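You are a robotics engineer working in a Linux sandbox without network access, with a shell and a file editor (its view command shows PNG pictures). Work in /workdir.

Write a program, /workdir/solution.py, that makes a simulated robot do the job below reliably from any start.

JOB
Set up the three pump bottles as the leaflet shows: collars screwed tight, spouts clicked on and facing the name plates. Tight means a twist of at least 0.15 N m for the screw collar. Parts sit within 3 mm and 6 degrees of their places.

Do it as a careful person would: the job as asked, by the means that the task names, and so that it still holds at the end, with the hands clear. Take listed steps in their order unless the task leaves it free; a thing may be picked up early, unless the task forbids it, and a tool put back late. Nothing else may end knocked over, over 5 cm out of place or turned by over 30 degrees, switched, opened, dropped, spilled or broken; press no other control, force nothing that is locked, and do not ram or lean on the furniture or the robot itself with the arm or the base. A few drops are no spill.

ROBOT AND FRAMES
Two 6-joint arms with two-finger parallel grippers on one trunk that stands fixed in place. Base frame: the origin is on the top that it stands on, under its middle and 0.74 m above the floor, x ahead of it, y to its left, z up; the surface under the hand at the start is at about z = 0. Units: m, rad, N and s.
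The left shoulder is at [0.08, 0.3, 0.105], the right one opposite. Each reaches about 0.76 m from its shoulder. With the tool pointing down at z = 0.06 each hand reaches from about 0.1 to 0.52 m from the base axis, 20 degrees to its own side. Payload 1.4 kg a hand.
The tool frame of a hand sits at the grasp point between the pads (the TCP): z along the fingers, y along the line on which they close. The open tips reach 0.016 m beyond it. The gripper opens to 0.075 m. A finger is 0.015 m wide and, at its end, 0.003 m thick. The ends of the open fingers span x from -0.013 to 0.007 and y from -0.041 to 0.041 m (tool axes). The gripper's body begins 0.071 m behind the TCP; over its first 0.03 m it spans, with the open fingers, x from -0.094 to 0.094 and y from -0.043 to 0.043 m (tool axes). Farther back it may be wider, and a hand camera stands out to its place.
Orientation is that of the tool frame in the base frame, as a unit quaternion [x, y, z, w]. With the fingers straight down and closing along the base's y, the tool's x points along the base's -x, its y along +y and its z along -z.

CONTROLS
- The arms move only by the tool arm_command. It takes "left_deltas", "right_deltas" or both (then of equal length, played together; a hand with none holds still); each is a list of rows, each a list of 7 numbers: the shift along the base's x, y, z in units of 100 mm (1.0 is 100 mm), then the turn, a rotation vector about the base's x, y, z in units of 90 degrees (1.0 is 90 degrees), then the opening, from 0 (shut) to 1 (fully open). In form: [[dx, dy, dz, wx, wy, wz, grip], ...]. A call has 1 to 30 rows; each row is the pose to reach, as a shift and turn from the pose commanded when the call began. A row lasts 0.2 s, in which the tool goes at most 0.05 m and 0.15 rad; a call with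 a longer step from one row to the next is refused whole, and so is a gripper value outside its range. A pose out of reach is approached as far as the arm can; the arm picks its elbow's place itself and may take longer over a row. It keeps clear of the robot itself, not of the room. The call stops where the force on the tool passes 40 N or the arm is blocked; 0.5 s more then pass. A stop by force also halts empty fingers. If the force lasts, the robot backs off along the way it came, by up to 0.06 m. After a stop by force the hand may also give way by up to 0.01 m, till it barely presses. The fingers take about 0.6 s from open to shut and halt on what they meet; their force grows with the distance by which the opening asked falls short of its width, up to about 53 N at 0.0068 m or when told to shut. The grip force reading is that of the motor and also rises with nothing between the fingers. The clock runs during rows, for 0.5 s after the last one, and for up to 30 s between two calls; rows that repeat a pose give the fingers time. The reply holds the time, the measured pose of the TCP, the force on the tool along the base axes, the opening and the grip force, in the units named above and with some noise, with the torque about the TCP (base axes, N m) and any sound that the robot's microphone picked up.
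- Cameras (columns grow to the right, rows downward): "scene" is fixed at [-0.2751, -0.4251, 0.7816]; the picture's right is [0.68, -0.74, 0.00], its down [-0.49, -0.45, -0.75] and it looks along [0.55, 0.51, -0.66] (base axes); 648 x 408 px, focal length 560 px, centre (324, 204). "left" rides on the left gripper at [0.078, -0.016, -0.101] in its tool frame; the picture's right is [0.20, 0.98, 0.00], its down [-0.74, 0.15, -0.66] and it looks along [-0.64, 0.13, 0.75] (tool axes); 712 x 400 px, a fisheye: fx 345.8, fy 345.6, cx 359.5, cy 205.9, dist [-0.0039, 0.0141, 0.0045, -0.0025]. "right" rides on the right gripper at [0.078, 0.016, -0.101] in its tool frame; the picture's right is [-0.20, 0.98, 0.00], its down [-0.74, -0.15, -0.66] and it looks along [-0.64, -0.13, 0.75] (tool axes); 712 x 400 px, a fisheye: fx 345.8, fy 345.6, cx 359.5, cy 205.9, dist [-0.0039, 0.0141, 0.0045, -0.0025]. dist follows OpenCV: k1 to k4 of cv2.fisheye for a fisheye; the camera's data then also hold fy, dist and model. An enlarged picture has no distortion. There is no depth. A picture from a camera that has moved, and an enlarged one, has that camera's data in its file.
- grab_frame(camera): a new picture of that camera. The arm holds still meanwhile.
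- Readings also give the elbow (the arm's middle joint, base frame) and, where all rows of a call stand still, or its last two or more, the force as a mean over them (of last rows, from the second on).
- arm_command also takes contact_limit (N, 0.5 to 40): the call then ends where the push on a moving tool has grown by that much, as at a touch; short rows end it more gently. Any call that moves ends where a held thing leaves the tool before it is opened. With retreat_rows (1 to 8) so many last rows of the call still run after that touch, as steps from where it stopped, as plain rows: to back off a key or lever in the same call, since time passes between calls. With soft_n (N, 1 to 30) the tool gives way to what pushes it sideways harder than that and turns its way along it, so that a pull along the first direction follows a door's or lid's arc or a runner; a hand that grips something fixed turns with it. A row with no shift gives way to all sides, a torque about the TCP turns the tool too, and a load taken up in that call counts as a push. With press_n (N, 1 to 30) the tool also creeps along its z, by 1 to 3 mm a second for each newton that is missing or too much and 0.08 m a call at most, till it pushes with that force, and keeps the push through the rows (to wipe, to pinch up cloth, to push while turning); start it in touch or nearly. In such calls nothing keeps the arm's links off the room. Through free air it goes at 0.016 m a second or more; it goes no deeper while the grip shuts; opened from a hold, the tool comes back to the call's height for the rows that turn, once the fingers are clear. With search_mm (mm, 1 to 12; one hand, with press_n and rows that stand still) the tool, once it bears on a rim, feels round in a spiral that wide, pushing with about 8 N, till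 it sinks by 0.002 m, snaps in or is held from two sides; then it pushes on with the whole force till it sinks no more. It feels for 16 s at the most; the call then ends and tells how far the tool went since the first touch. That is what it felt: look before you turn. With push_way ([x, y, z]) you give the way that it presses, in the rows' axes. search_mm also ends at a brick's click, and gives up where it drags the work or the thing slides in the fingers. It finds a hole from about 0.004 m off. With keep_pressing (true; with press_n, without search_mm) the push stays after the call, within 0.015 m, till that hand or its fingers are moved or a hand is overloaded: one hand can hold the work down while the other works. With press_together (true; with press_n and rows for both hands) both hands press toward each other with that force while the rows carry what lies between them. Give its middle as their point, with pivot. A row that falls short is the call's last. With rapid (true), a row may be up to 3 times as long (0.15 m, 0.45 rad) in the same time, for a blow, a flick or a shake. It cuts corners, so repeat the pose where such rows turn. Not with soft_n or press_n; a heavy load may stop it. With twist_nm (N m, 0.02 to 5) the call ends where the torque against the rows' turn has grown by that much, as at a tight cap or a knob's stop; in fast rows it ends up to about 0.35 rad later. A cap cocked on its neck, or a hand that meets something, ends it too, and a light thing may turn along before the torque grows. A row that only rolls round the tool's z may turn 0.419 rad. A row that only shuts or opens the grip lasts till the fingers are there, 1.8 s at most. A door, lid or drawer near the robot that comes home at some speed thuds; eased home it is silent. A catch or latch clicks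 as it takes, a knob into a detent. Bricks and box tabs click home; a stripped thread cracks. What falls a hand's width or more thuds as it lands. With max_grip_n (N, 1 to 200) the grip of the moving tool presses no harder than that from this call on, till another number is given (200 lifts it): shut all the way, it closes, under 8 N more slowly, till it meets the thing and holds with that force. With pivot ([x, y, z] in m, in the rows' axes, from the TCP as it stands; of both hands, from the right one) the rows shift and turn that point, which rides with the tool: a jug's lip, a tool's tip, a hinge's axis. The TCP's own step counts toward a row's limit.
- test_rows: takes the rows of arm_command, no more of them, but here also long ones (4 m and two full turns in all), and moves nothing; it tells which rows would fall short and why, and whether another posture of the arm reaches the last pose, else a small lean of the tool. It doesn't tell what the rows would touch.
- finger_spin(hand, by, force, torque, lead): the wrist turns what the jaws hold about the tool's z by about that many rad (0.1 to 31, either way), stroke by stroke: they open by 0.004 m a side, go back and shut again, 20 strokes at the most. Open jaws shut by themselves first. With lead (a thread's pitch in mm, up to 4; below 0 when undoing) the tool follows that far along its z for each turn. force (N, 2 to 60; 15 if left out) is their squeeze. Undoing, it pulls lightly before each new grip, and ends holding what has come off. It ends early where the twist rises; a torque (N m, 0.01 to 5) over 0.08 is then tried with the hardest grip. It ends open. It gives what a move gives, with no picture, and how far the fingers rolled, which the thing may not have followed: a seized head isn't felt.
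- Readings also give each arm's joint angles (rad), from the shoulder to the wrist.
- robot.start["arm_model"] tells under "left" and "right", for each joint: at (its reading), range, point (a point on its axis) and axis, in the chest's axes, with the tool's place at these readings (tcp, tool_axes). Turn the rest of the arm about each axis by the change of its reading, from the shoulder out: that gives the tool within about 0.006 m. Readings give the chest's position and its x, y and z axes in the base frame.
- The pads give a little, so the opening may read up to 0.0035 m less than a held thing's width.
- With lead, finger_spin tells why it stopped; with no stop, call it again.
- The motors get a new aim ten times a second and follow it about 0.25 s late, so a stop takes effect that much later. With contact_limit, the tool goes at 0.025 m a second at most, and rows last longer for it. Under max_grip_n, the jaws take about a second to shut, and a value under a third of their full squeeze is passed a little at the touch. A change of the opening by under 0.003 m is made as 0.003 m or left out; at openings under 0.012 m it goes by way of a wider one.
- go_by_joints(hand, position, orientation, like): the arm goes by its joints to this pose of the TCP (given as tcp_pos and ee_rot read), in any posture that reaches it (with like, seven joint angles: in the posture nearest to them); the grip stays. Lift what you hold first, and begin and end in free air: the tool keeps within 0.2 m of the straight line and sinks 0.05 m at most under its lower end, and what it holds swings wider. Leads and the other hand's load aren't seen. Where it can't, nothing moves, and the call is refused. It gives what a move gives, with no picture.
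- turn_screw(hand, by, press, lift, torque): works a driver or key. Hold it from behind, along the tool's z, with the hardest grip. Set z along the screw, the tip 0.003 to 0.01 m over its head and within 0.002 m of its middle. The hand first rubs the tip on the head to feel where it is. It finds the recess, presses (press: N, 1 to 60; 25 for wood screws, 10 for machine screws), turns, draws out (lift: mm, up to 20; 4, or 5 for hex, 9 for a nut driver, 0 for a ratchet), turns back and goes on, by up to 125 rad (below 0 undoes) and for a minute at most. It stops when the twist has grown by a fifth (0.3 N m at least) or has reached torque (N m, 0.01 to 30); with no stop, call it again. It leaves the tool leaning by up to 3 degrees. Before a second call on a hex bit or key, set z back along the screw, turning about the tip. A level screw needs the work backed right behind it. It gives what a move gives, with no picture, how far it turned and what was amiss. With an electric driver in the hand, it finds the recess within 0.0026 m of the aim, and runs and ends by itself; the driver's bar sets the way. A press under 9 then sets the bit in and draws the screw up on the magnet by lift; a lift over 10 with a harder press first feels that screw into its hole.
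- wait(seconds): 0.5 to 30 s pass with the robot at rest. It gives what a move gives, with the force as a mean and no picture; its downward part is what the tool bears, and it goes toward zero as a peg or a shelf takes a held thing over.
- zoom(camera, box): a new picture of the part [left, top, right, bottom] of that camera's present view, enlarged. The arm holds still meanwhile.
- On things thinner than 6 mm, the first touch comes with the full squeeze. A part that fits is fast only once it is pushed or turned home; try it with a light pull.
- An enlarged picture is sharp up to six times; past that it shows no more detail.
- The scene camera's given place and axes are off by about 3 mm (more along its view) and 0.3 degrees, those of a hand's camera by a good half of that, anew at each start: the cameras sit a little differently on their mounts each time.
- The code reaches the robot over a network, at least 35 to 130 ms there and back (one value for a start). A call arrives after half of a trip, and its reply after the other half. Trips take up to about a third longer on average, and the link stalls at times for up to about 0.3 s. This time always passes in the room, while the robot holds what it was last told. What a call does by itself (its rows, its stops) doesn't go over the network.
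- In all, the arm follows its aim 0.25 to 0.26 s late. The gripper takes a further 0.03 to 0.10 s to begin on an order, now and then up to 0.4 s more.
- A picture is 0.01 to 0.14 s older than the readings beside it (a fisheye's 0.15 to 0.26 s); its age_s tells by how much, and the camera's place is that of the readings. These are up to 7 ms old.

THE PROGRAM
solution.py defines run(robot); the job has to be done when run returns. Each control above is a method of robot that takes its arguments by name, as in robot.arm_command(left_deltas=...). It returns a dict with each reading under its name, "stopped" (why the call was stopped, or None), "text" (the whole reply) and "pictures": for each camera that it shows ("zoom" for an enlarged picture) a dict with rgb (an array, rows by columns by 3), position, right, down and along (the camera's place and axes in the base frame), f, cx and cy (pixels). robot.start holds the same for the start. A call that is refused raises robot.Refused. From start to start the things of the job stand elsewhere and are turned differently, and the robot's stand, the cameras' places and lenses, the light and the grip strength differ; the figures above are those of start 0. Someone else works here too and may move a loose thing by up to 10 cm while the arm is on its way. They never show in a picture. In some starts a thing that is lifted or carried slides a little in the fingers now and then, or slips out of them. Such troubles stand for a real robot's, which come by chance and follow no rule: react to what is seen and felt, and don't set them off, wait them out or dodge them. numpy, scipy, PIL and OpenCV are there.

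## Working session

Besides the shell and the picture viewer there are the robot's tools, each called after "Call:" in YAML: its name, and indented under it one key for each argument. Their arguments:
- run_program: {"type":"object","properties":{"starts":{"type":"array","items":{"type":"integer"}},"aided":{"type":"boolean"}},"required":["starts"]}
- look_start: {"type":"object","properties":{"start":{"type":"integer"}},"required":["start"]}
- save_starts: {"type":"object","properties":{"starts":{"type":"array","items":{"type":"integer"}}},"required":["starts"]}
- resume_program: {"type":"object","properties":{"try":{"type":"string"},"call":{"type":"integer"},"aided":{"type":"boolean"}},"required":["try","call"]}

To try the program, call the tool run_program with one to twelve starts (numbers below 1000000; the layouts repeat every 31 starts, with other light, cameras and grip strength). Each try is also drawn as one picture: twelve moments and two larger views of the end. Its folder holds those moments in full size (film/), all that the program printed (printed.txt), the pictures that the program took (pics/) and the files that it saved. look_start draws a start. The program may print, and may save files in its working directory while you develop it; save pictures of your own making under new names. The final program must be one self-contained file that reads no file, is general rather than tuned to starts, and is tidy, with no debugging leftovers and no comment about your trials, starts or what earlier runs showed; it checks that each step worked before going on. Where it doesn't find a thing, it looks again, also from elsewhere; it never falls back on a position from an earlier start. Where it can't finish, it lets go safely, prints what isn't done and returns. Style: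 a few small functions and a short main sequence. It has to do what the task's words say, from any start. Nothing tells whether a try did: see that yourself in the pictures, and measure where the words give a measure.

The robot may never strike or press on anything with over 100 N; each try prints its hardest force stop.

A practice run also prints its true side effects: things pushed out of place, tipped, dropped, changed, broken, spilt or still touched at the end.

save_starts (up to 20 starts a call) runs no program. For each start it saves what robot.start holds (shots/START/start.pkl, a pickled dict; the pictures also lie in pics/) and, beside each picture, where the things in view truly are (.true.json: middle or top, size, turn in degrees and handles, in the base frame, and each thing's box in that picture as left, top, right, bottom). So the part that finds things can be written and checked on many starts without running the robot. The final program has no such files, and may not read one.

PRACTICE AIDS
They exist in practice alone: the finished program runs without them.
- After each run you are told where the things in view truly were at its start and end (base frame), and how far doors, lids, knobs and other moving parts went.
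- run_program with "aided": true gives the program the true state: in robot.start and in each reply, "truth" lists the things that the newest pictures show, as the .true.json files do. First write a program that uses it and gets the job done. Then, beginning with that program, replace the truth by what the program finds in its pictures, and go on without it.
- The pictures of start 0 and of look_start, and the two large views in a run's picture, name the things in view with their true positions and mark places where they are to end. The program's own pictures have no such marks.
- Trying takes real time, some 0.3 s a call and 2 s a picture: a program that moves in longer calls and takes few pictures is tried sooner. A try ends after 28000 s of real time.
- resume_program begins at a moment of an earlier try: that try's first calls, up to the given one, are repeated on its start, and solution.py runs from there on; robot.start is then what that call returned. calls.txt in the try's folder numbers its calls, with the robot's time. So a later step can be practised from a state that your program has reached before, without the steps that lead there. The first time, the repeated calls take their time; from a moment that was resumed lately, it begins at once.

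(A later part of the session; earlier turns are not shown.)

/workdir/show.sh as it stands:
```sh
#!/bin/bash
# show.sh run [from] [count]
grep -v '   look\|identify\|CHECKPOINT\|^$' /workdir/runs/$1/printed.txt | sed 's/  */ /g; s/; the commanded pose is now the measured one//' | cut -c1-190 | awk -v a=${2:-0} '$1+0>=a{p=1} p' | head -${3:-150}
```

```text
truly, at the end (base frame, m): blue square bottle middle [0.354, 0.035, 0.06], turned -92.0 degrees; white pump middle [0.354, -0.115, 0.086], turned 55.0 degrees; blue name plate middle [0.303, 0.034, 0.038], turned -91.0 degrees; cream square bottle middle [0.354, -0.04, 0.06], turned -92.0 degrees; white pump middle [0.354, -0.041, 0.086], turned 26.0 degrees; cream name plate middle [0.303, -0.04, 0.038], turned -89.0 degrees; red square bottle middle [0.354, -0.115, 0.06], turned -2.0 degrees; white pump middle [0.354, 0.035, 0.086], turned 54.0 degrees; red name plate middle [0.303, -0.116, 0.038], turned -90.0 degrees; screw collar middle [0.354, -0.115, 0.109], turned 37.0 degrees; pump spout middle [0.34, 0.035, 0.149], turned -89.0 degrees; screw collar middle [0.354, -0.04, 0.109], turned 100.0 degrees; pump spout middle [0.34, -0.041, 0.149], turned -90.0 degrees; screw collar middle [0.354, 0.035, 0.109], turned 26.0 degrees; pump spout middle [0.34, -0.115, 0.149], turned -90.0 degrees; large hair roller middle [0.235, 0.445, 0.031], turned 90.0 degrees
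                                                                                                                                                                                                                                                                                                                                                                                                                                                                                                                                                                                                                                                                                                                                                                                                                                                                                                                                                                                                                                                                                                                                                                                                                                                                                                                                                                                                                                                                                                                                                                                                                                                                                                                                                                                                                                                                                                                                                                                                                                                                                                                                                                                                                                                                                                                                                                                                                                                                                                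                                                                                                  -

start 98: the program ran to its end; ended at 1591 s after 802 calls; force stops 0; side effects: none; picture: runs/050_start98/film.png
truly, at the start (base frame, m): blue square bottle middle [0.164, -0.251, 0.052], turned 66.0 degrees; white pump middle [0.471, 0.145, 0.072], turned 85.0 degrees; blue name plate middle [0.402, 0.079, 0.024], turned -95.0 degrees; cream square bottle middle [0.468, -0.083, 0.052], turned -117.0 degrees; white pump middle [0.409, 0.151, 0.072], turned 85.0 degrees; cream name plate middle [0.341, 0.085, 0.024], turned -95.0 degrees; red square bottle middle [0.458, -0.218, 0.052], turned -107.0 degrees; white pump middle [0.347, 0.156, 0.072], turned 85.0 degrees; red name plate middle [0.464, 0.073, 0.024], turned -95.0 degrees; screw collar middle [0.155, -0.021, 0.008], turned -62.0 degrees; pump spout middle [0.245, -0.084, 0.011], turned -158.0 degrees; screw collar middle [0.19, 0.13, 0.008], turned 48.0 degrees; pump spout middle [0.421, -0.352, 0.011], turned -46.0 degrees; screw collar middle [0.224, -0.009, 0.008], turned 136.0 degrees; pump spout middle [0.169, -0.129, 0.011], turned 113.0 degrees; small hair roller middle [0.363, 0.278, 0.031], turned 90.0 degrees
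truly, at the end (base frame, m): blue square bottle middle [0.354, -0.065, 0.06], turned 88.0 degrees; white pump middle [0.354, -0.215, 0.086], turned 38.0 degrees; blue name plate middle [0.302, -0.066, 0.038], turned -90.0 degrees; cream square bottle middle [0.354, -0.14, 0.06], turned -92.0 degrees; white pump middle [0.354, -0.14, 0.086], turned 22.0 degrees; cream name plate middle [0.303, -0.14, 0.038], turned -89.0 degrees; red square bottle middle [0.354, -0.215, 0.06], turned 178.0 degrees; white pump middle [0.355, -0.065, 0.086], turned 85.0 degrees; red name plate middle [0.303, -0.216, 0.038], turned -90.0 degrees; screw collar middle [0.354, -0.215, 0.109], turned -113.0 degrees; pump spout middle [0.34, -0.215, 0.149], turned -91.0 degrees; screw collar middle [0.354, -0.065, 0.109], turned -31.0 degrees; pump spout middle [0.34, -0.14, 0.149], turned -91.0 degrees; screw collar middle [0.354, -0.14, 0.109], turned 99.0 degrees; pump spout middle [0.34, -0.065, 0.149], turned -91.0 degrees; toy duck middle [0.21, -0.62, 0.021], turned -60.0 degrees
                                                                                                                                                                                                                                                                                                                                                                                                                                                                                                                                                                                                                                                                                                                                                                                                                                                                                                                                                                                                                                                                                                                                                                                                                                                                                                                                                                    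                                                                                                                                                                                                                                                                                                                                                                                                                                                                                                                                                                                                                                                                                                                                                                                                                                                                                                                                                                                                                                                                                                                                                                                                                              -

start 99: the program ran to its end; ended at 1447 s after 697 calls; force stops 0; side effects: none; picture: runs/050_start99/film.png
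truly, at the start (base frame, m): blue square bottle middle [0.247, -0.003, 0.052], turned -2.0 degrees; white pump middle [0.399, 0.33, 0.072], turned 84.0 degrees; blue name plate middle [0.329, 0.265, 0.024], turned -96.0 degrees; cream square bottle middle [0.166, -0.147, 0.052], turned -39.0 degrees; white pump middle [0.336, 0.337, 0.072], turned 56.0 degrees; cream name plate middle [0.268, 0.272, 0.024], turned -96.0 degrees; red square bottle middle [0.455, 0.035, 0.052], turned -34.0 degrees; white pump middle [0.276, 0.343, 0.072], turned 84.0 degrees; red name plate middle [0.391, 0.258, 0.024], turned -96.0 degrees; screw collar middle [0.434, 0.127, 0.008], turned 124.0 degrees; pump spout middle [0.179, 0.102, 0.011], turned 115.0 degrees; screw collar middle [0.249, 0.085, 0.008], turned -26.0 degrees; pump spout middle [0.453, -0.103, 0.011], turned 4.0 degrees; screw collar middle [0.177, 0.274, 0.008], turned 107.0 degrees; pump spout middle [0.341, -0.173, 0.011], turned 73.0 degrees; drying rack middle [0.333, 0.294, 0.049], turned 84.0 degrees
truly, at the end (base frame, m): blue square bottle middle [0.354, 0.135, 0.06], turned -2.0 degrees; white pump middle [0.354, -0.015, 0.086], turned 40.0 degrees; blue name plate middle [0.303, 0.134, 0.038], turned -91.0 degrees; cream square bottle middle [0.354, 0.06, 0.06], turned -92.0 degrees; white pump middle [0.353, 0.06, 0.086], turned 15.0 degrees; cream name plate middle [0.303, 0.059, 0.038], turned -91.0 degrees; red square bottle middle [0.354, -0.015, 0.06], turned -92.0 degrees; white pump middle [0.354, 0.135, 0.086], turned 28.0 degrees; red name plate middle [0.303, -0.016, 0.038], turned -90.0 degrees; screw collar middle [0.354, -0.015, 0.109], turned -126.0 degrees; pump spout middle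 [0.34, 0.135, 0.149], turned -90.0 degrees; screw collar middle [0.354, 0.06, 0.109], turned -93.0 degrees; pump spout middle [0.34, -0.015, 0.149], turned -90.0 degrees; screw collar middle [0.354, 0.135, 0.109], turned 26.0 degrees; pump spout middle [0.339, 0.06, 0.149], turned -90.0 degrees; large hair roller middle [0.235, 0.545, 0.031], turned 90.0 degrees
                                                                                                                                                                                                                                                                                                                                                                                                                                                                                                                                                                                                                                                                                                                                                                                                                                                                                                                                                                                                                                                                                                                                                                                                                                                                                                                                                                                                                                                                                                                                                                                                                                                                                                                                                                                                                                                                                                                                                                                                                                                                                                                  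                                                                                                                                                                                                                                                                                                                                                                                                                                                                                -

start 100: the program ran to its end; ended at 2374 s after 1300 calls; force stops 1, the hardest at 61 N; side effects: none; picture: runs/050_start100/film.png
truly, at the start (base frame, m): blue square bottle middle [0.175, -0.174, 0.052], turned 12.0 degrees; white pump middle [0.42, 0.214, 0.072], turned 93.0 degrees; blue name plate middle [0.361, 0.139, 0.024], turned -87.0 degrees; cream square bottle middle [0.451, -0.023, 0.052], turned 163.0 degrees; white pump middle [0.358, 0.211, 0.072], turned 93.0 degrees; cream name plate middle [0.299, 0.136, 0.024], turned -87.0 degrees; red square bottle middle [0.289, -0.33, 0.052], turned 94.0 degrees; white pump middle [0.296, 0.208, 0.072], turned 93.0 degrees; red name plate middle [0.423, 0.142, 0.024], turned -87.0 degrees; screw collar middle [0.131, -0.015, 0.008], turned 103.0 degrees; pump spout middle [0.158, 0.184, 0.011], turned 120.0 degrees; screw collar middle [0.127, 0.062, 0.008], turned -85.0 degrees; pump spout middle [0.235, -0.08, 0.011], turned 124.0 degrees; screw collar middle [0.487, 0.118, 0.008], turned -75.0 degrees; pump spout middle [0.352, -0.238, 0.011], turned 23.0 degrees; medium hair roller middle [0.363, 0.311, 0.031], turned 90.0 degrees
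truly, at the end (base frame, m): blue square bottle middle [0.354, 0.035, 0.06], turned -91.0 degrees; white pump middle [0.354, -0.115, 0.086], turned 35.0 degrees; blue name plate middle [0.362, 0.139, 0.024], turned -88.0 degrees; cream square bottle middle [0.354, -0.04, 0.06], turned -180.0 degrees; white pump middle [0.354, -0.04, 0.086], turned 98.0 degrees; cream name plate middle [0.3, 0.136, 0.024], turned -88.0 degrees; red square bottle middle [0.354, -0.115, 0.06], turned 178.0 degrees; white pump middle [0.354, 0.035, 0.086], turned 31.0 degrees; red name plate middle [0.424, 0.141, 0.024], turned -88.0 degrees; screw collar middle [0.354, -0.115, 0.109], turned 67.0 degrees; pump spout middle [0.339, 0.034, 0.149], turned -89.0 degrees; screw collar middle [0.354, 0.035, 0.109], turned -25.0 degrees; pump spout middle [0.342, -0.048, 0.15], turned -60.0 degrees; screw collar middle [0.354, -0.04, 0.109], turned 166.0 degrees; pump spout middle [0.339, -0.115, 0.149], turned -90.0 degrees; toy duck middle [0.21, -0.52, 0.021], turned -60.0 degrees
                                                                                                                                                                                                                                                                                                                                                                                                                                                                                                                                                                                                                                                                                                                                                                                                                                                                                                                                                                                                                                                                                                                                                                                                                                                                                                                                                                        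                                                                                                                                                                                                                                                                                                                                                                                                                                                                                                                                                                                                                                                                                                                                                                                                                                                                                                                                                                                                                                                                                                                                                                                                                          -

start 101: the program ran to its end; ended at 1462 s after 751 calls; force stops 0; side effects: none; picture: runs/050_start101/film.png
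truly, at the start (base frame, m): blue square bottle middle [0.171, -0.176, 0.052], turned 4.0 degrees; white pump middle [0.478, 0.316, 0.072], turned 96.0 degrees; blue name plate middle [0.424, 0.238, 0.024], turned -84.0 degrees; cream square bottle middle [0.434, 0.08, 0.052], turned -106.0 degrees; white pump middle [0.416, 0.309, 0.072], turned 96.0 degrees; cream name plate middle [0.362, 0.232, 0.024], turned -84.0 degrees; red square bottle middle [0.232, -0.049, 0.052], turned 76.0 degrees; white pump middle [0.355, 0.303, 0.072], turned 96.0 degrees; red name plate middle [0.485, 0.244, 0.024], turned -84.0 degrees; screw collar middle [0.176, 0.057, 0.008], turned 144.0 degrees; pump spout middle [0.401, -0.095, 0.011], turned -87.0 degrees; screw collar middle [0.276, 0.251, 0.008], turned 3.0 degrees; pump spout middle [0.24, 0.061, 0.011], turned 150.0 degrees; screw collar middle [0.175, 0.19, 0.008], turned -22.0 degrees; pump spout middle [0.258, -0.164, 0.011], turned 104.0 degrees; drying rack middle [0.421, 0.267, 0.049], turned 96.0 degrees
truly, at the end (base frame, m): blue square bottle middle [0.354, 0.135, 0.06], turned -2.0 degrees; white pump middle [0.355, -0.015, 0.086], turned 44.0 degrees; blue name plate middle [0.303, 0.134, 0.038], turned -91.0 degrees; cream square bottle middle [0.355, 0.06, 0.06], turned 179.0 degrees; cream name plate middle [0.303, 0.061, 0.038], turned -91.0 degrees; red square bottle middle [0.354, -0.015, 0.06], turned 88.0 degrees; white pump middle [0.354, 0.135, 0.086], turned 69.0 degrees; red name plate middle [0.304, -0.015, 0.038], turned -90.0 degrees; screw collar middle [0.354, -0.015, 0.109], turned 110.0 degrees; pump spout middle [0.34, -0.015, 0.149], turned -91.0 degrees; screw collar middle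 [0.355, 0.06, 0.109], turned -86.0 degrees; pump spout middle [0.339, 0.135, 0.149], turned -89.0 degrees; screw collar middle [0.354, 0.135, 0.109], turned -59.0 degrees; pump spout middle [0.34, 0.06, 0.149], turned -91.0 degrees; large hair roller middle [0.235, 0.545, 0.031], turned 90.0 degrees; red bath cup middle [0.25, -0.52, 0.017], turned 90.0 degrees
                                                                                                                                                                                                                                                                                                                                                                                                                                                                                                                                                                                                                                                                                                                                                                                                                                                                                                                                                                                                                                                                                                                                                                                                                                                                                                                                                                                                                                                                                                                                                                                                                                                                                                                                                                                                                                                                                                                                                                                                                                                                                                                   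                                                                                                                                                                                                                                                                                                                                                                                                                                                                               -

start 102: the program ran to its end; ended at 1668 s after 848 calls; force stops 0; side effects: none; picture: runs/050_start102/film.png
truly, at the start (base frame, m): blue square bottle middle [0.379, -0.218, 0.052], turned -112.0 degrees; white pump middle [0.395, 0.267, 0.072], turned 78.0 degrees; blue name plate middle [0.319, 0.21, 0.024], turned -102.0 degrees; cream square bottle middle [0.116, -0.123, 0.052], turned 82.0 degrees; white pump middle [0.334, 0.28, 0.072], turned 78.0 degrees; cream name plate middle [0.258, 0.223, 0.024], turned -102.0 degrees; red square bottle middle [0.248, -0.29, 0.052], turned 120.0 degrees; white pump middle [0.273, 0.293, 0.072], turned 78.0 degrees; red name plate middle [0.379, 0.197, 0.024], turned -102.0 degrees; screw collar middle [0.149, 0.218, 0.008], turned -123.0 degrees; pump spout middle [0.186, -0.102, 0.011], turned 25.0 degrees; screw collar middle [0.027, 0.114, 0.008], turned -3.0 degrees; pump spout middle [0.42, 0.093, 0.011], turned 103.0 degrees; screw collar middle [0.125, 0.092, 0.008], turned 69.0 degrees; pump spout middle [0.407, -0.029, 0.011], turned 117.0 degrees; drying rack middle [0.325, 0.239, 0.049], turned 78.0 degrees
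truly, at the end (base frame, m): blue square bottle middle [0.304, 0.085, 0.06], turned -92.0 degrees; white pump middle [0.304, -0.065, 0.086], turned 28.0 degrees; blue name plate middle [0.254, 0.085, 0.038], turned -90.0 degrees; cream square bottle middle [0.304, 0.01, 0.06], turned 88.0 degrees; white pump middle [0.304, 0.01, 0.086], turned 63.0 degrees; cream name plate middle [0.253, 0.009, 0.038], turned -92.0 degrees; red square bottle middle [0.304, -0.065, 0.06], turned 89.0 degrees; white pump middle [0.304, 0.086, 0.086], turned 43.0 degrees; red name plate middle [0.252, -0.066, 0.038], turned -90.0 degrees; screw collar middle [0.304, -0.065, 0.109], turned -175.0 degrees; pump spout middle [0.289, -0.064, 0.149], turned -91.0 degrees; screw collar middle [0.304, 0.085, 0.109], turned 128.0 degrees; pump spout middle [0.29, 0.009, 0.149], turned -89.0 degrees; screw collar middle [0.304, 0.01, 0.109], turned 120.0 degrees; pump spout middle [0.29, 0.086, 0.149], turned -91.0 degrees; red bath cup middle [0.2, -0.57, 0.017], turned 90.0 degrees
                                                                                                                                                                                                                                                                                                                                                                                                                                                                                                                                                                                                                                                                                                                                                                                                                                                                                                                                                                                                                                                                                                                                                                                                                                                                                                                                                                         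                                                                                                                                                                                                                                                                                                                                                                                                                                                                                                                                                                                                                                                                                                                                                                                                                                                                                                                                                                                                                                                                                                                                                                                                                         -

start 104: the program ran to its end; ended at 1840 s after 889 calls; force stops 0; side effects: none; picture: runs/050_start104/film.png
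truly, at the start (base frame, m): blue square bottle middle [0.444, -0.386, 0.052], turned 35.0 degrees; white pump middle [0.46, 0.137, 0.072], turned 104.0 degrees; blue name plate middle [0.418, 0.052, 0.024], turned -76.0 degrees; cream square bottle middle [0.291, -0.318, 0.052], turned 149.0 degrees; white pump middle [0.4, 0.122, 0.072], turned 104.0 degrees; cream name plate middle [0.358, 0.037, 0.024], turned -76.0 degrees; red square bottle middle [0.121, -0.133, 0.052], turned -1.0 degrees; white pump middle [0.34, 0.106, 0.072], turned 104.0 degrees; red name plate middle [0.478, 0.067, 0.024], turned -76.0 degrees; screw collar middle [0.182, 0.157, 0.008], turned 5.0 degrees; pump spout middle [0.162, -0.326, 0.011], turned -112.0 degrees; screw collar middle [0.21, -0.019, 0.008], turned 174.0 degrees; pump spout middle [0.365, -0.4, 0.011], turned 26.0 degrees; screw collar middle [0.204, 0.053, 0.008], turned -148.0 degrees; pump spout middle [0.467, -0.191, 0.011], turned -95.0 degrees; small hair roller middle [0.363, 0.278, 0.031], turned 90.0 degrees
truly, at the end (base frame, m): blue square bottle middle [0.354, -0.065, 0.06], turned 179.0 degrees; white pump middle [0.354, -0.14, 0.086], turned 89.0 degrees; blue name plate middle [0.303, -0.064, 0.038], turned -88.0 degrees; cream square bottle middle [0.354, -0.14, 0.06], turned 178.0 degrees; white pump middle [0.355, -0.065, 0.086], turned 104.0 degrees; cream name plate middle [0.303, -0.141, 0.038], turned -90.0 degrees; red square bottle middle [0.354, -0.215, 0.06], turned -92.0 degrees; white pump middle [0.354, -0.216, 0.086], turned 93.0 degrees; red name plate middle [0.303, -0.216, 0.038], turned -89.0 degrees; screw collar middle [0.354, -0.065, 0.109], turned -48.0 degrees;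 pump spout middle [0.339, -0.14, 0.149], turned -91.0 degrees; screw collar middle [0.354, -0.215, 0.109], turned 150.0 degrees; pump spout middle [0.34, -0.216, 0.149], turned -89.0 degrees; screw collar middle [0.354, -0.14, 0.109], turned 158.0 degrees; pump spout middle [0.341, -0.065, 0.149], turned -88.0 degrees; toy duck middle [0.21, -0.62, 0.021], turned -60.0 degrees
                                                                                                                                                                                                                                                                                                                                                                                                                                                                                                                                                                                                                                                                                                                                                                                                                                                                                                                                                                                                                                                                                                                                                                                                                                                                                                                                                                                                                                                                                                                                                                                                                                                                                                                                                                                                                                                                                                                                                                                                                                                                                                   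                                                                                                                                                                                                                                                                                                                                                                                                                                                                                               -

start 107: the program ran to its end; ended at 1589 s after 857 calls; force stops 0; side effects: none; picture: runs/050_start107/film.png
truly, at the start (base frame, m): blue square bottle middle [0.158, 0.169, 0.052], turned -60.0 degrees; white pump middle [0.414, 0.337, 0.072], turned 87.0 degrees; blue name plate middle [0.348, 0.268, 0.024], turned -93.0 degrees; cream square bottle middle [0.19, -0.125, 0.052], turned 135.0 degrees; white pump middle [0.352, 0.34, 0.072], turned 87.0 degrees; cream name plate middle [0.287, 0.271, 0.024], turned -93.0 degrees; red square bottle middle [0.165, 0.051, 0.052], turned -91.0 degrees; white pump middle [0.29, 0.343, 0.072], turned 87.0 degrees; red name plate middle [0.41, 0.265, 0.024], turned -93.0 degrees; screw collar middle [0.231, 0.09, 0.008], turned 113.0 degrees; pump spout middle [0.213, -0.028, 0.011], turned -142.0 degrees; screw collar middle [0.131, -0.043, 0.008], turned 118.0 degrees; pump spout middle [0.336, -0.165, 0.011], turned -67.0 degrees; screw collar middle [0.478, 0.091, 0.008], turned -161.0 degrees; pump spout middle [0.415, -0.112, 0.011], turned -30.0 degrees; drying rack middle [0.35, 0.297, 0.049], turned 87.0 degrees
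truly, at the end (base frame, m): blue square bottle middle [0.354, 0.135, 0.06], turned -91.0 degrees; white pump middle [0.354, -0.016, 0.086], turned 28.0 degrees; blue name plate middle [0.303, 0.134, 0.038], turned -90.0 degrees; cream square bottle middle [0.354, 0.06, 0.06], turned 88.0 degrees; white pump middle [0.355, 0.06, 0.086], turned 55.0 degrees; cream name plate middle [0.304, 0.061, 0.038], turned -90.0 degrees; red square bottle middle [0.354, -0.015, 0.06], turned 178.0 degrees; white pump middle [0.354, 0.135, 0.086], turned 77.0 degrees; red name plate middle [0.303, -0.014, 0.038], turned -90.0 degrees; screw collar middle [0.354, 0.135, 0.109], turned 166.0 degrees; pump spout middle [0.339, 0.134, 0.149], turned -88.0 degrees; screw collar middle [0.354, 0.06, 0.109], turned 158.0 degrees; pump spout middle [0.34, -0.016, 0.149], turned -89.0 degrees; screw collar middle [0.354, -0.015, 0.109], turned -145.0 degrees; pump spout middle [0.34, 0.06, 0.149], turned -90.0 degrees; large hair roller middle [0.235, 0.545, 0.031], turned 90.0 degrees
                                                                                                                                                                                                                                                                                                                                                                                                                                                                                                                                                                                                                                                                                                                                                                                                                                                                                                                                                                                                                                                                                                                                                                                                                                                                                                                                                                  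                                                                                                                                                                                                                                                                                                                                                                                                                                                                                                                                                                                                                                                                                                                                                                                                                                                                                                                                                                                                                                                                                                                                                                                                                                -

start 110: the program ran to its end; ended at 1566 s after 765 calls; force stops 0; side effects: none; picture: runs/050_start110/film.png
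truly, at the start (base frame, m): blue square bottle middle [0.106, 0.005, 0.052], turned 126.0 degrees; white pump middle [0.476, 0.315, 0.072], turned 79.0 degrees; blue name plate middle [0.401, 0.256, 0.024], turned -100.0 degrees; cream square bottle middle [0.338, -0.207, 0.052], turned -147.0 degrees; white pump middle [0.413, 0.325, 0.072], turned 118.0 degrees; cream name plate middle [0.34, 0.267, 0.024], turned -100.0 degrees; red square bottle middle [0.468, -0.048, 0.052], turned 59.0 degrees; white pump middle [0.354, 0.338, 0.072], turned 80.0 degrees; red name plate middle [0.462, 0.245, 0.024], turned -100.0 degrees; screw collar middle [0.124, 0.139, 0.008], turned -87.0 degrees; pump spout middle [0.474, 0.078, 0.011], turned 53.0 degrees; screw collar middle [0.158, 0.235, 0.008], turned 1.0 degrees; pump spout middle [0.494, -0.138, 0.011], turned -10.0 degrees; screw collar middle [0.174, -0.117, 0.008], turned -154.0 degrees; pump spout middle [0.324, -0.111, 0.011], turned -176.0 degrees; drying rack middle [0.406, 0.285, 0.049], turned 80.0 degrees
truly, at the end (base frame, m): blue square bottle middle [0.354, 0.135, 0.06], turned 88.0 degrees; white pump middle [0.353, -0.015, 0.086], turned 40.0 degrees; blue name plate middle [0.303, 0.136, 0.038], turned -91.0 degrees; cream square bottle middle [0.354, 0.06, 0.06], turned -92.0 degrees; white pump middle [0.354, 0.06, 0.086], turned 64.0 degrees; cream name plate middle [0.303, 0.061, 0.038], turned -91.0 degrees; red square bottle middle [0.354, -0.015, 0.06], turned 88.0 degrees; white pump middle [0.355, 0.135, 0.086], turned 84.0 degrees; red name plate middle [0.303, -0.014, 0.038], turned -90.0 degrees; screw collar middle [0.354, 0.135, 0.109], turned -86.0 degrees; pump spout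 middle [0.34, 0.134, 0.149], turned -89.0 degrees; screw collar middle [0.354, 0.06, 0.109], turned 159.0 degrees; pump spout middle [0.339, 0.06, 0.149], turned -89.0 degrees; screw collar middle [0.354, -0.015, 0.109], turned 165.0 degrees; pump spout middle [0.339, -0.015, 0.149], turned -89.0 degrees; large hair roller middle [0.235, 0.545, 0.031], turned 90.0 degrees
                                                                                                                                                                                                                                                                                                                                                                                                                                                                                                                                                                                                                                                                                                                                                                                                                                                                                                                                                                                                                                                                                                                                                                                                                                                                                                                                                                                                                                                                                                                                                                                                                                                                                                                                                                                                                                                                                                                                                                                                                                                                                                        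                                                                                                                                                                                                                                                                                                                                                                                                                                                                                          -

start 111: the program ran to its end; ended at 1392 s after 722 calls; force stops 0; side effects: none; picture: runs/050_start111/film.png
truly, at the start (base frame, m): blue square bottle middle [0.274, -0.288, 0.052], turned -75.0 degrees; white pump middle [0.484, 0.235, 0.072], turned 89.0 degrees; blue name plate middle [0.42, 0.164, 0.024], turned -91.0 degrees; cream square bottle middle [0.412, -0.278, 0.052], turned -74.0 degrees; white pump middle [0.422, 0.236, 0.072], turned 89.0 degrees; cream name plate middle [0.358, 0.165, 0.024], turned -91.0 degrees; red square bottle middle [0.451, -0.065, 0.052], turned 108.0 degrees; white pump middle [0.36, 0.237, 0.072], turned 89.0 degrees; red name plate middle [0.482, 0.163, 0.024], turned -91.0 degrees; screw collar middle [0.163, 0.231, 0.008], turned -170.0 degrees; pump spout middle [0.158, 0.126, 0.011], turned -96.0 degrees; screw collar middle [0.155, 0.067, 0.008], turned 53.0 degrees; pump spout middle [0.242, -0.134, 0.011], turned -72.0 degrees; pump spout middle [0.228, -0.012, 0.011], turned 144.0 degrees; medium hair roller middle [0.363, 0.311, 0.031], turned 90.0 degrees; drying rack middle [0.421, 0.193, 0.049], turned 89.0 degrees
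truly, at the end (base frame, m): blue square bottle middle [0.354, 0.035, 0.06], turned -2.0 degrees; white pump middle [0.354, -0.116, 0.086], turned 41.0 degrees; blue name plate middle [0.303, 0.036, 0.038], turned -90.0 degrees; cream square bottle middle [0.354, -0.04, 0.06], turned -92.0 degrees; white pump middle [0.354, -0.041, 0.086], turned 42.0 degrees; cream name plate middle [0.303, -0.039, 0.038], turned -91.0 degrees; red square bottle middle [0.354, -0.115, 0.06], turned 178.0 degrees; white pump middle [0.354, 0.035, 0.086], turned 61.0 degrees; red name plate middle [0.303, -0.115, 0.038], turned -89.0 degrees; screw collar middle [0.354, -0.04, 0.109], turned 110.0 degrees; pump spout middle [0.34, 0.035, 0.149], turned -90.0 degrees; screw collar middle [0.354, 0.035, 0.109], turned 69.0 degrees; pump spout middle [0.339, -0.116, 0.149], turned -89.0 degrees; screw collar middle [0.354, -0.115, 0.109], turned -132.0 degrees; pump spout middle [0.34, -0.041, 0.149], turned -91.0 degrees; large hair roller middle [0.235, 0.445, 0.031], turned 90.0 degrees
                                                                                                                                                                                                                                                                                                                                                                                                                                                                                                                                                                                                                                                                                                                                                                                                                                                                                                                                                                                                                                                                                                                                                                                                                                                                                                                                                            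                                                                                                                                                                                                                                                                                                                                                                                                                                                                                                                                                                                                                                                                                                                                                                                                                                                                                                                                                                                                                                                                                                                                                                                                                                      -
```

```bash
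cd /workdir; cp -r src old/src_050; for r in runs/050_*; do echo == $r; grep 'Trouble\|Giving\|Traceback\|DEAF\|VERIF\|FOUND\|Not done\|set up\|ARRIVED\|stopped\|STOPOVER' $r/printed.txt | cut -c1-180 | head -40; done
```

```text
== runs/050_start100
 393  777.8   VERIFY collar 4 | TRUE [487. 118.   8.] foot 0 yaw -75 tilt 0 est [486. 125.]
 397  791.2   VERIFIED True
Trouble: out of reach
 472  907.4 STOPOVER [140.3  96.4   0.    0.    0.  -88.7] cost 0.7 2.3 cpu 21
Trouble: out of reach
 588 1113.0 STOPOVER [140.3  96.4   0.    0.    0.   -3.3] cost 0.5 2.0 cpu 24
Trouble: out of reach
 697 1306.5 STOPOVER [160.3  96.4   0.    0.    0.  -32.9] cost 0.8 2.0 cpu 22
Trouble: the collar does not go in
1170 2095.9 STOPOVER [ 180.3 -203.6    0.     0.     0.   109.2] cost 0.9 1.9 cpu 36
1171 2130.8   ARRIVED OFF 24 left
   [1230 arm_command] stopped in row 5 (right hand): the force on the tool passed its limit at 61 N (the readings are from after the stop); the commanded pose is now the measured o
Trouble: the spout is not where it was
1237 2250.2   VERIFY spout 2 | TRUE [342. -48. 150.] foot 139 yaw -60 tilt 0 est [359. -40.]
1238 2255.1   ARRIVED OFF 15 right
1242 2261.6   VERIFIED True
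Trouble: the spout is not where it was
1247 2274.1   VERIFY spout 2 | TRUE [342. -48. 150.] foot 139 yaw -60 tilt 0 est [360. -38.]
1250 2277.7   VERIFIED True
Trouble: the spout is not where it was
1255 2289.8   VERIFY spout 2 | TRUE [342. -48. 150.] foot 139 yaw -60 tilt 0 est [360. -38.]
1258 2293.4   VERIFIED True
Trouble: the spout is not where it was
1264 2306.2   VERIFY spout 2 | TRUE [342. -48. 150.] foot 139 yaw -60 tilt 0 est [360. -38.]
1268 2309.7   VERIFIED True
Trouble: the spout is not where it was
1274 2324.1   VERIFY spout 2 | TRUE [342. -48. 150.] foot 139 yaw -60 tilt 0 est [359. -36.]
1277 2327.5   VERIFIED True
Trouble: the spout is not where it was
1283 2340.2   VERIFY spout 2 | TRUE [342. -48. 150.] foot 139 yaw -60 tilt 0 est [360. -36.]
1286 2343.2   VERIFIED True
Trouble: the spout is not where it was
1292 2356.8   VERIFY spout 2 | TRUE [342. -48. 150.] foot 139 yaw -60 tilt 0 est [360. -30.]
1295 2360.7   VERIFIED True
Trouble: the spout is not where it was
Giving up: the spout is not where it was
Not done: spout (cream), name plate (blue), name plate (cream), name plate (red)
== runs/050_start101
 553 1087.1 STOPOVER [ 219.3 -190.1    0.     0.     0.   102.1] cost 0.4 2.2 cpu 32
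The three pump bottles are set up.
== runs/050_start102
 498  993.7 DEAF
 526 1040.1 STOPOVER [ 184.8 -236.8    0.    -0.    -0.  -109.8] cost 1.1 2.1 cpu 33
 576 1164.8 STOPOVER [ 144.8  103.2    0.    -0.    -0.  -169. ] cost 1.4 2.3 cpu 34
Trouble: the name plate leans
Trouble: the name plate leans
 783 1562.0 STOPOVER [312.4 214.1   7.8  -0.    0.1 -11.7] cost 2.7 4.2 cpu 0
The three pump bottles are set up.
== runs/050_start104
 142  369.6   VERIFY collar 5 | TRUE [204.  53.   8.] foot 0 yaw -148 tilt 0 est [184. 160.]
 145  374.8   VERIFIED True
 606 1296.6 STOPOVER [ 205.  -189.5    0.     0.     0.   158.1] cost 1.0 1.5 cpu 26
 722 1513.4 STOPOVER [ 185.  -209.5    0.     0.     0.   157.5] cost 0.2 1.1 cpu 27
The three pump bottles are set up.
== runs/050_start107
 546 1045.8 DEAF
Trouble: the spout is not where it was
 622 1174.7   VERIFY spout 2 | TRUE [ 495. -138.   11.] foot 0 yaw -15 tilt 0 est [420. -98.]
 625 1180.9   VERIFIED False
Trouble: the name plate leans
Trouble: the name plate leans
The three pump bottles are set up.
== runs/050_start110
 596 1190.3 STOPOVER [ 163.   162.4    0.    -0.    -0.  -103.9] cost 1.6 1.6 cpu 25
Trouble: the spout is not where it was
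 603 1235.2   VERIFY spout 2 | TRUE [493. 132.  11.] foot 0 yaw 59 tilt 0 est [464.  79.]
 607 1245.8   VERIFIED False
 609 1245.8 STOPOVER [ 163.   162.4    0.    -0.    -0.  -141.1] cost 1.6 1.6 cpu 28
The three pump bottles are set up.
== runs/050_start111
The three pump bottles are set up.
== runs/050_start94
 362  732.6 STOPOVER [ 145.3 -123.6    0.     0.     0.    77.2] cost 2.8 1.5 cpu 26
 498 1049.8 DEAF
   [513 arm_command] stopped in row 6 (right hand): the force on the tool passed its limit at 52 N (the readings are from after the stop); the commanded pose is now the measured on
Trouble: the name plate leans
The three pump bottles are set up.
== runs/050_start95
Trouble: the name plate leans
Trouble: the name plate leans
The three pump bottles are set up.
== runs/050_start96
 246  502.7   VERIFY spout 7 | TRUE [ 79. 128.  11.] foot 0 yaw -174 tilt 0 est [ 84. 114.]
 249  507.1   VERIFIED True
 359  728.5   VERIFY spout 6 | TRUE [ 150. -189.   11.] foot 0 yaw 13 tilt 0 est [ 84. 115.]
 362  734.0   VERIFIED True
The three pump bottles are set up.
== runs/050_start98
   [49 arm_command] stopped in row 7 (right hand): the held thing left the tool; the commanded pose is now the measured one
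Trouble: stopped in row 7 (right hand): the held thing left the tool; the commanded pose is now the measured one
  64  158.2   FOUND | TRUE [ 483. -157.   25.] foot 0 yaw 69 tilt 90 est [ 483. -149.]
  64  158.2 STOPOVER [ 250.2 -316.5   24.5   49.6   79.7  -49.6] cost 2.1 3.5 cpu 10
 134  298.7   VERIFY bottle 6 | TRUE [468. -79.  52.] foot 0 yaw -113 tilt 0 est [465. -83.]
 137  303.5   VERIFIED True
Trouble: the collar is not where it was
 466  956.4   VERIFY collar 2 | TRUE [257.  86.   8.] foot 0 yaw 50 tilt 0 est [186. 130.]
 470  967.7   VERIFIED False
The three pump bottles are set up.
== runs/050_start99
 516 1088.8 STOPOVER [ 146.3 -131.5    0.     0.     0.   -76.1] cost 0.5 2.1 cpu 35
 637 1345.5 STOPOVER [348.  256.2   8.1   0.   -0.   -8.4] cost 2.9 4.4 cpu 0
The three pump bottles are set up.
```

```bash
cd /workdir; cat brief.sh; grep -v ' look ' runs/050_start100/printed.txt | awk '$1>=1165 && $1<=1250 || /^   \[1[12]/' | cut -c1-190; echo; grep -v ' look ' runs/050_start94/printed.txt | awk '$1>=490 && $1<=520 || /^   \[5[01]/' | cut -c1-190
```

```text
#!/bin/bash
./show.sh $1 ${2:-0} 900 | grep -v 'ODD pump spout\|stops so far\|clasp\|STEP\|lowered\|press\|stopped in\|FINAL\|heard: snap' | sed 's/ est \[.*//; s/ cpu [0-9]*$//; s/\. / /g; s/\.\]/]/g; s/^ *\([0-9]*\) [0-9.]* /\1 /; s/TRUE //; s/\[ /[/g' | cut -c1-150
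   [1136 arm_command] heard: snap
1165 2088.8   press 20 lag [-0.   5.2  4.2  6.5 -3.2 -0. ] F [ 0.  0. 19.] w 24.5
   [1166 arm_command] heard: snap
1166 2090.6   press 25 lag [ 0.   6.3  4.9  8.2 -4.1 -0.2] F [ 0.  0. 23.] w 24.5
   [1168 arm_command] left hand out of reach, approached as far as the arm can: row 1 (row 1: the arm can't take that pose from this posture; short by 0.0 m and 0.087 rad)
1170 2095.9   SITS spout [-0.1 -0.2 -0.  -0.1  0.2  0.6] | TRUE [339.  35. 149.] foot 138 yaw -89 tilt 0 est [355.  38.]
1170 2095.9 CHECKPOINT 1170
1170 2095.9 STEP install
1170 2095.9 STOPOVER [ 180.3 -203.6    0.     0.     0.   109.2] cost 0.9 1.9 cpu 36
1170 2095.9 PICK spout [225. -86.   0.] right tilt 0 cpu 598
1171 2130.8   ARRIVED OFF 24 left
1178 2143.8   clasp [-0.3  1.2  1.6  0.   0.1 -0.2] w 24.5
1185 2156.7   lowered [-0.1  1.4 -0.5  0.5  0.4 -0.6] lag [-0.7  0.4  0.9 -1.   0.8 -0.2] F [-0.  0.  5.] w 24.5
1188 2160.6   SITS spout [-0.7  0.4 -0.2 -0.1  0.1 -2. ] | TRUE [ 173. -192.   11.] foot 0 yaw -163 tilt 0 est [ 180. -204.]
1188 2160.6 PICK spout [ 180. -204.   -0.] right tilt 20 cpu 606
1199 2184.0   clasp [ 0.1 -1.2  0.7  1.  -0.3  0.6] w 24.5
1213 2208.7   lined [0. 0.] [ 1.4  0.3  3.3  0.2  0.6 -0. ] | TRUE [341. -44. 163.] foot 148 yaw -90 tilt 8 est [358. -40.]
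1216 2214.1   entered [-0.1 -1.5 -7.   0.8 -1.2  0.1] | TRUE [342. -41. 153.] foot 138 yaw -90 tilt 9 est [359. -37.]
1217 2217.1   press 10 lag [-0.   2.5  1.9  2.1  1.5 -0.5] F [ 2.  1. 11.] w 24.5
1218 2218.9   press 15 lag [ 0.1  3.9  2.7  3.3  2.5 -0.7] F [ 1.  1. 15.] w 24.5
1219 2220.7   press 20 lag [-0.1  5.1  4.   4.1  3.2 -1. ] F [ 1.  0. 19.] w 24.5
1220 2222.4   press 25 lag [ 0.1  6.4  4.4  5.2  4.3 -1. ] F [-3. -2. 21.] w 24.3
1221 2224.2   press 30 lag [-0.1  7.2  5.4  5.9  5.  -1.4] F [ 1.  1. 26.] w 24.5
1222 2226.0   press 35 lag [-0.   8.9  6.9  5.9  5.9 -1.5] F [-2. -1. 31.] w 24.5
   [1224 arm_command] right hand out of reach, approached as far as the arm can: row 1 (row 1: the arm can't take that pose from this posture; short by 0.0 m and 0.087 rad)
1226 2232.6   press 10 lag [ 0.1  6.7 -4.9  8.4  1.5 -0.4] F [-1.  1. 18.] w 24.7
1227 2234.4   press 15 lag [-0.   7.8 -3.2 10.5  2.4 -0.8] F [-1.  1. 24.] w 24.9
1228 2236.2   press 20 lag [-0.1  7.9 -1.  12.8  3.2 -0.9] F [-1.  1. 27.] w 24.9
1229 2237.9   press 25 lag [ 0.1  8.5  1.  16.   4.5 -1. ] F [-0.  1. 32.] w 24.5
   [1230 arm_command] stopped in row 5 (right hand): the force on the tool passed its limit at 61 N (the readings are from after the stop); the commanded pose is now the measured one
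1234 2242.9   SITS spout [ 0. -0. -0. -0. -0. -0.] | TRUE [342. -48. 150.] foot 139 yaw -60 tilt 0 est [359. -40.]
1234 2242.9   RECOVER ['insist:1644', 'move:1487', 'click:1469', 'release:1450']
1237 2250.2   VERIFY spout 2 | TRUE [342. -48. 150.] foot 139 yaw -60 tilt 0 est [359. -40.]
1238 2255.1   ARRIVED OFF 15 right
1242 2261.6   VERIFIED True
1242 2261.6 PICK spout [358. -36. 138.] right tilt 30 cpu 623
1245 2268.3   RECOVER ['insist:1783', 'install:1588', 'pick:1754', 'approach:1349']
1247 2274.1   VERIFY spout 2 | TRUE [342. -48. 150.] foot 139 yaw -60 tilt 0 est [360. -38.]
1250 2277.7   VERIFIED True
1250 2277.7 PICK spout [358. -37. 138.] right tilt 30 cpu 629

 496 1046.5   lined [0. 0.] [ 0.   0.3  3.9  0.5 -0.2 -0.6] | TRUE [ 338. -115.  163.] foot 151 yaw -91 tilt 2 est [ 356. -114.]
 498 1049.8   entered [-1.1 -0.2 -9.1  1.7 -1.6 -0.3] | TRUE [ 340. -115.  151.] foot 139 yaw -91 tilt 1 est [ 358. -113.]
 498 1049.8 DEAF
 499 1052.6   press 10 lag [-0.1  2.2  1.8  2.1 -0.3 -0. ] F [-3. -2.  6.] w 24.7
 500 1054.4   press 15 lag [-0.1  3.4  2.9  3.2 -0.4  0. ] F [-1. -2. 12.] w 24.7
 501 1056.1   press 20 lag [ 0.   4.4  4.   4.1 -0.5 -0. ] F [-1. -1. 17.] w 24.7
   [502 arm_command] heard: snap
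 502 1057.9   press 25 lag [ 0.   5.3  4.7  4.9 -0.7 -0.1] F [-2. -1. 20.] w 24.7
 503 1059.6   press 30 lag [ 0.1  6.1  5.6  5.5 -0.7  0.1] F [ 1.  1. 26.] w 24.7
 504 1061.4   press 35 lag [-0.1  6.8  6.3  5.6 -1.  -0.3] F [-1. -1. 27.] w 24.7
 508 1066.7   press 10 lag [-0.   2.   1.8  0.9 -0.2  0. ] F [-2. -1.  7.] w 23.5
 509 1068.5   press 15 lag [-0.1  3.4  2.7  1.5 -0.4  0.1] F [-2. -2. 12.] w 23.5
 510 1070.3   press 20 lag [ 0.1  4.4  3.7  1.9 -0.4  0.2] F [-2. -2. 17.] w 23.5
 511 1072.0   press 25 lag [ 0.   5.3  4.2  2.4 -0.6  0.1] F [ 0.  0. 21.] w 23.5
 512 1073.8   press 30 lag [-0.1  6.1  5.5  2.2 -0.8  0.1] F [-1. -0. 25.] w 23.5
   [513 arm_command] stopped in row 6 (right hand): the force on the tool passed its limit at 52 N (the readings are from after the stop); the commanded pose is now the measured one
 516 1079.4   SITS spout [-1.4  0.1 -0.3  0.1 -0.3 -0.4] | TRUE [ 339. -116.  149.] foot 138 yaw -90 tilt 0 est [ 358. -114.]
 516 1079.4 CHECKPOINT 516
 516 1079.4 STEP install
 516 1079.4 PICK spout [ 279. -203.    0.] right tilt 30 cpu 277
```

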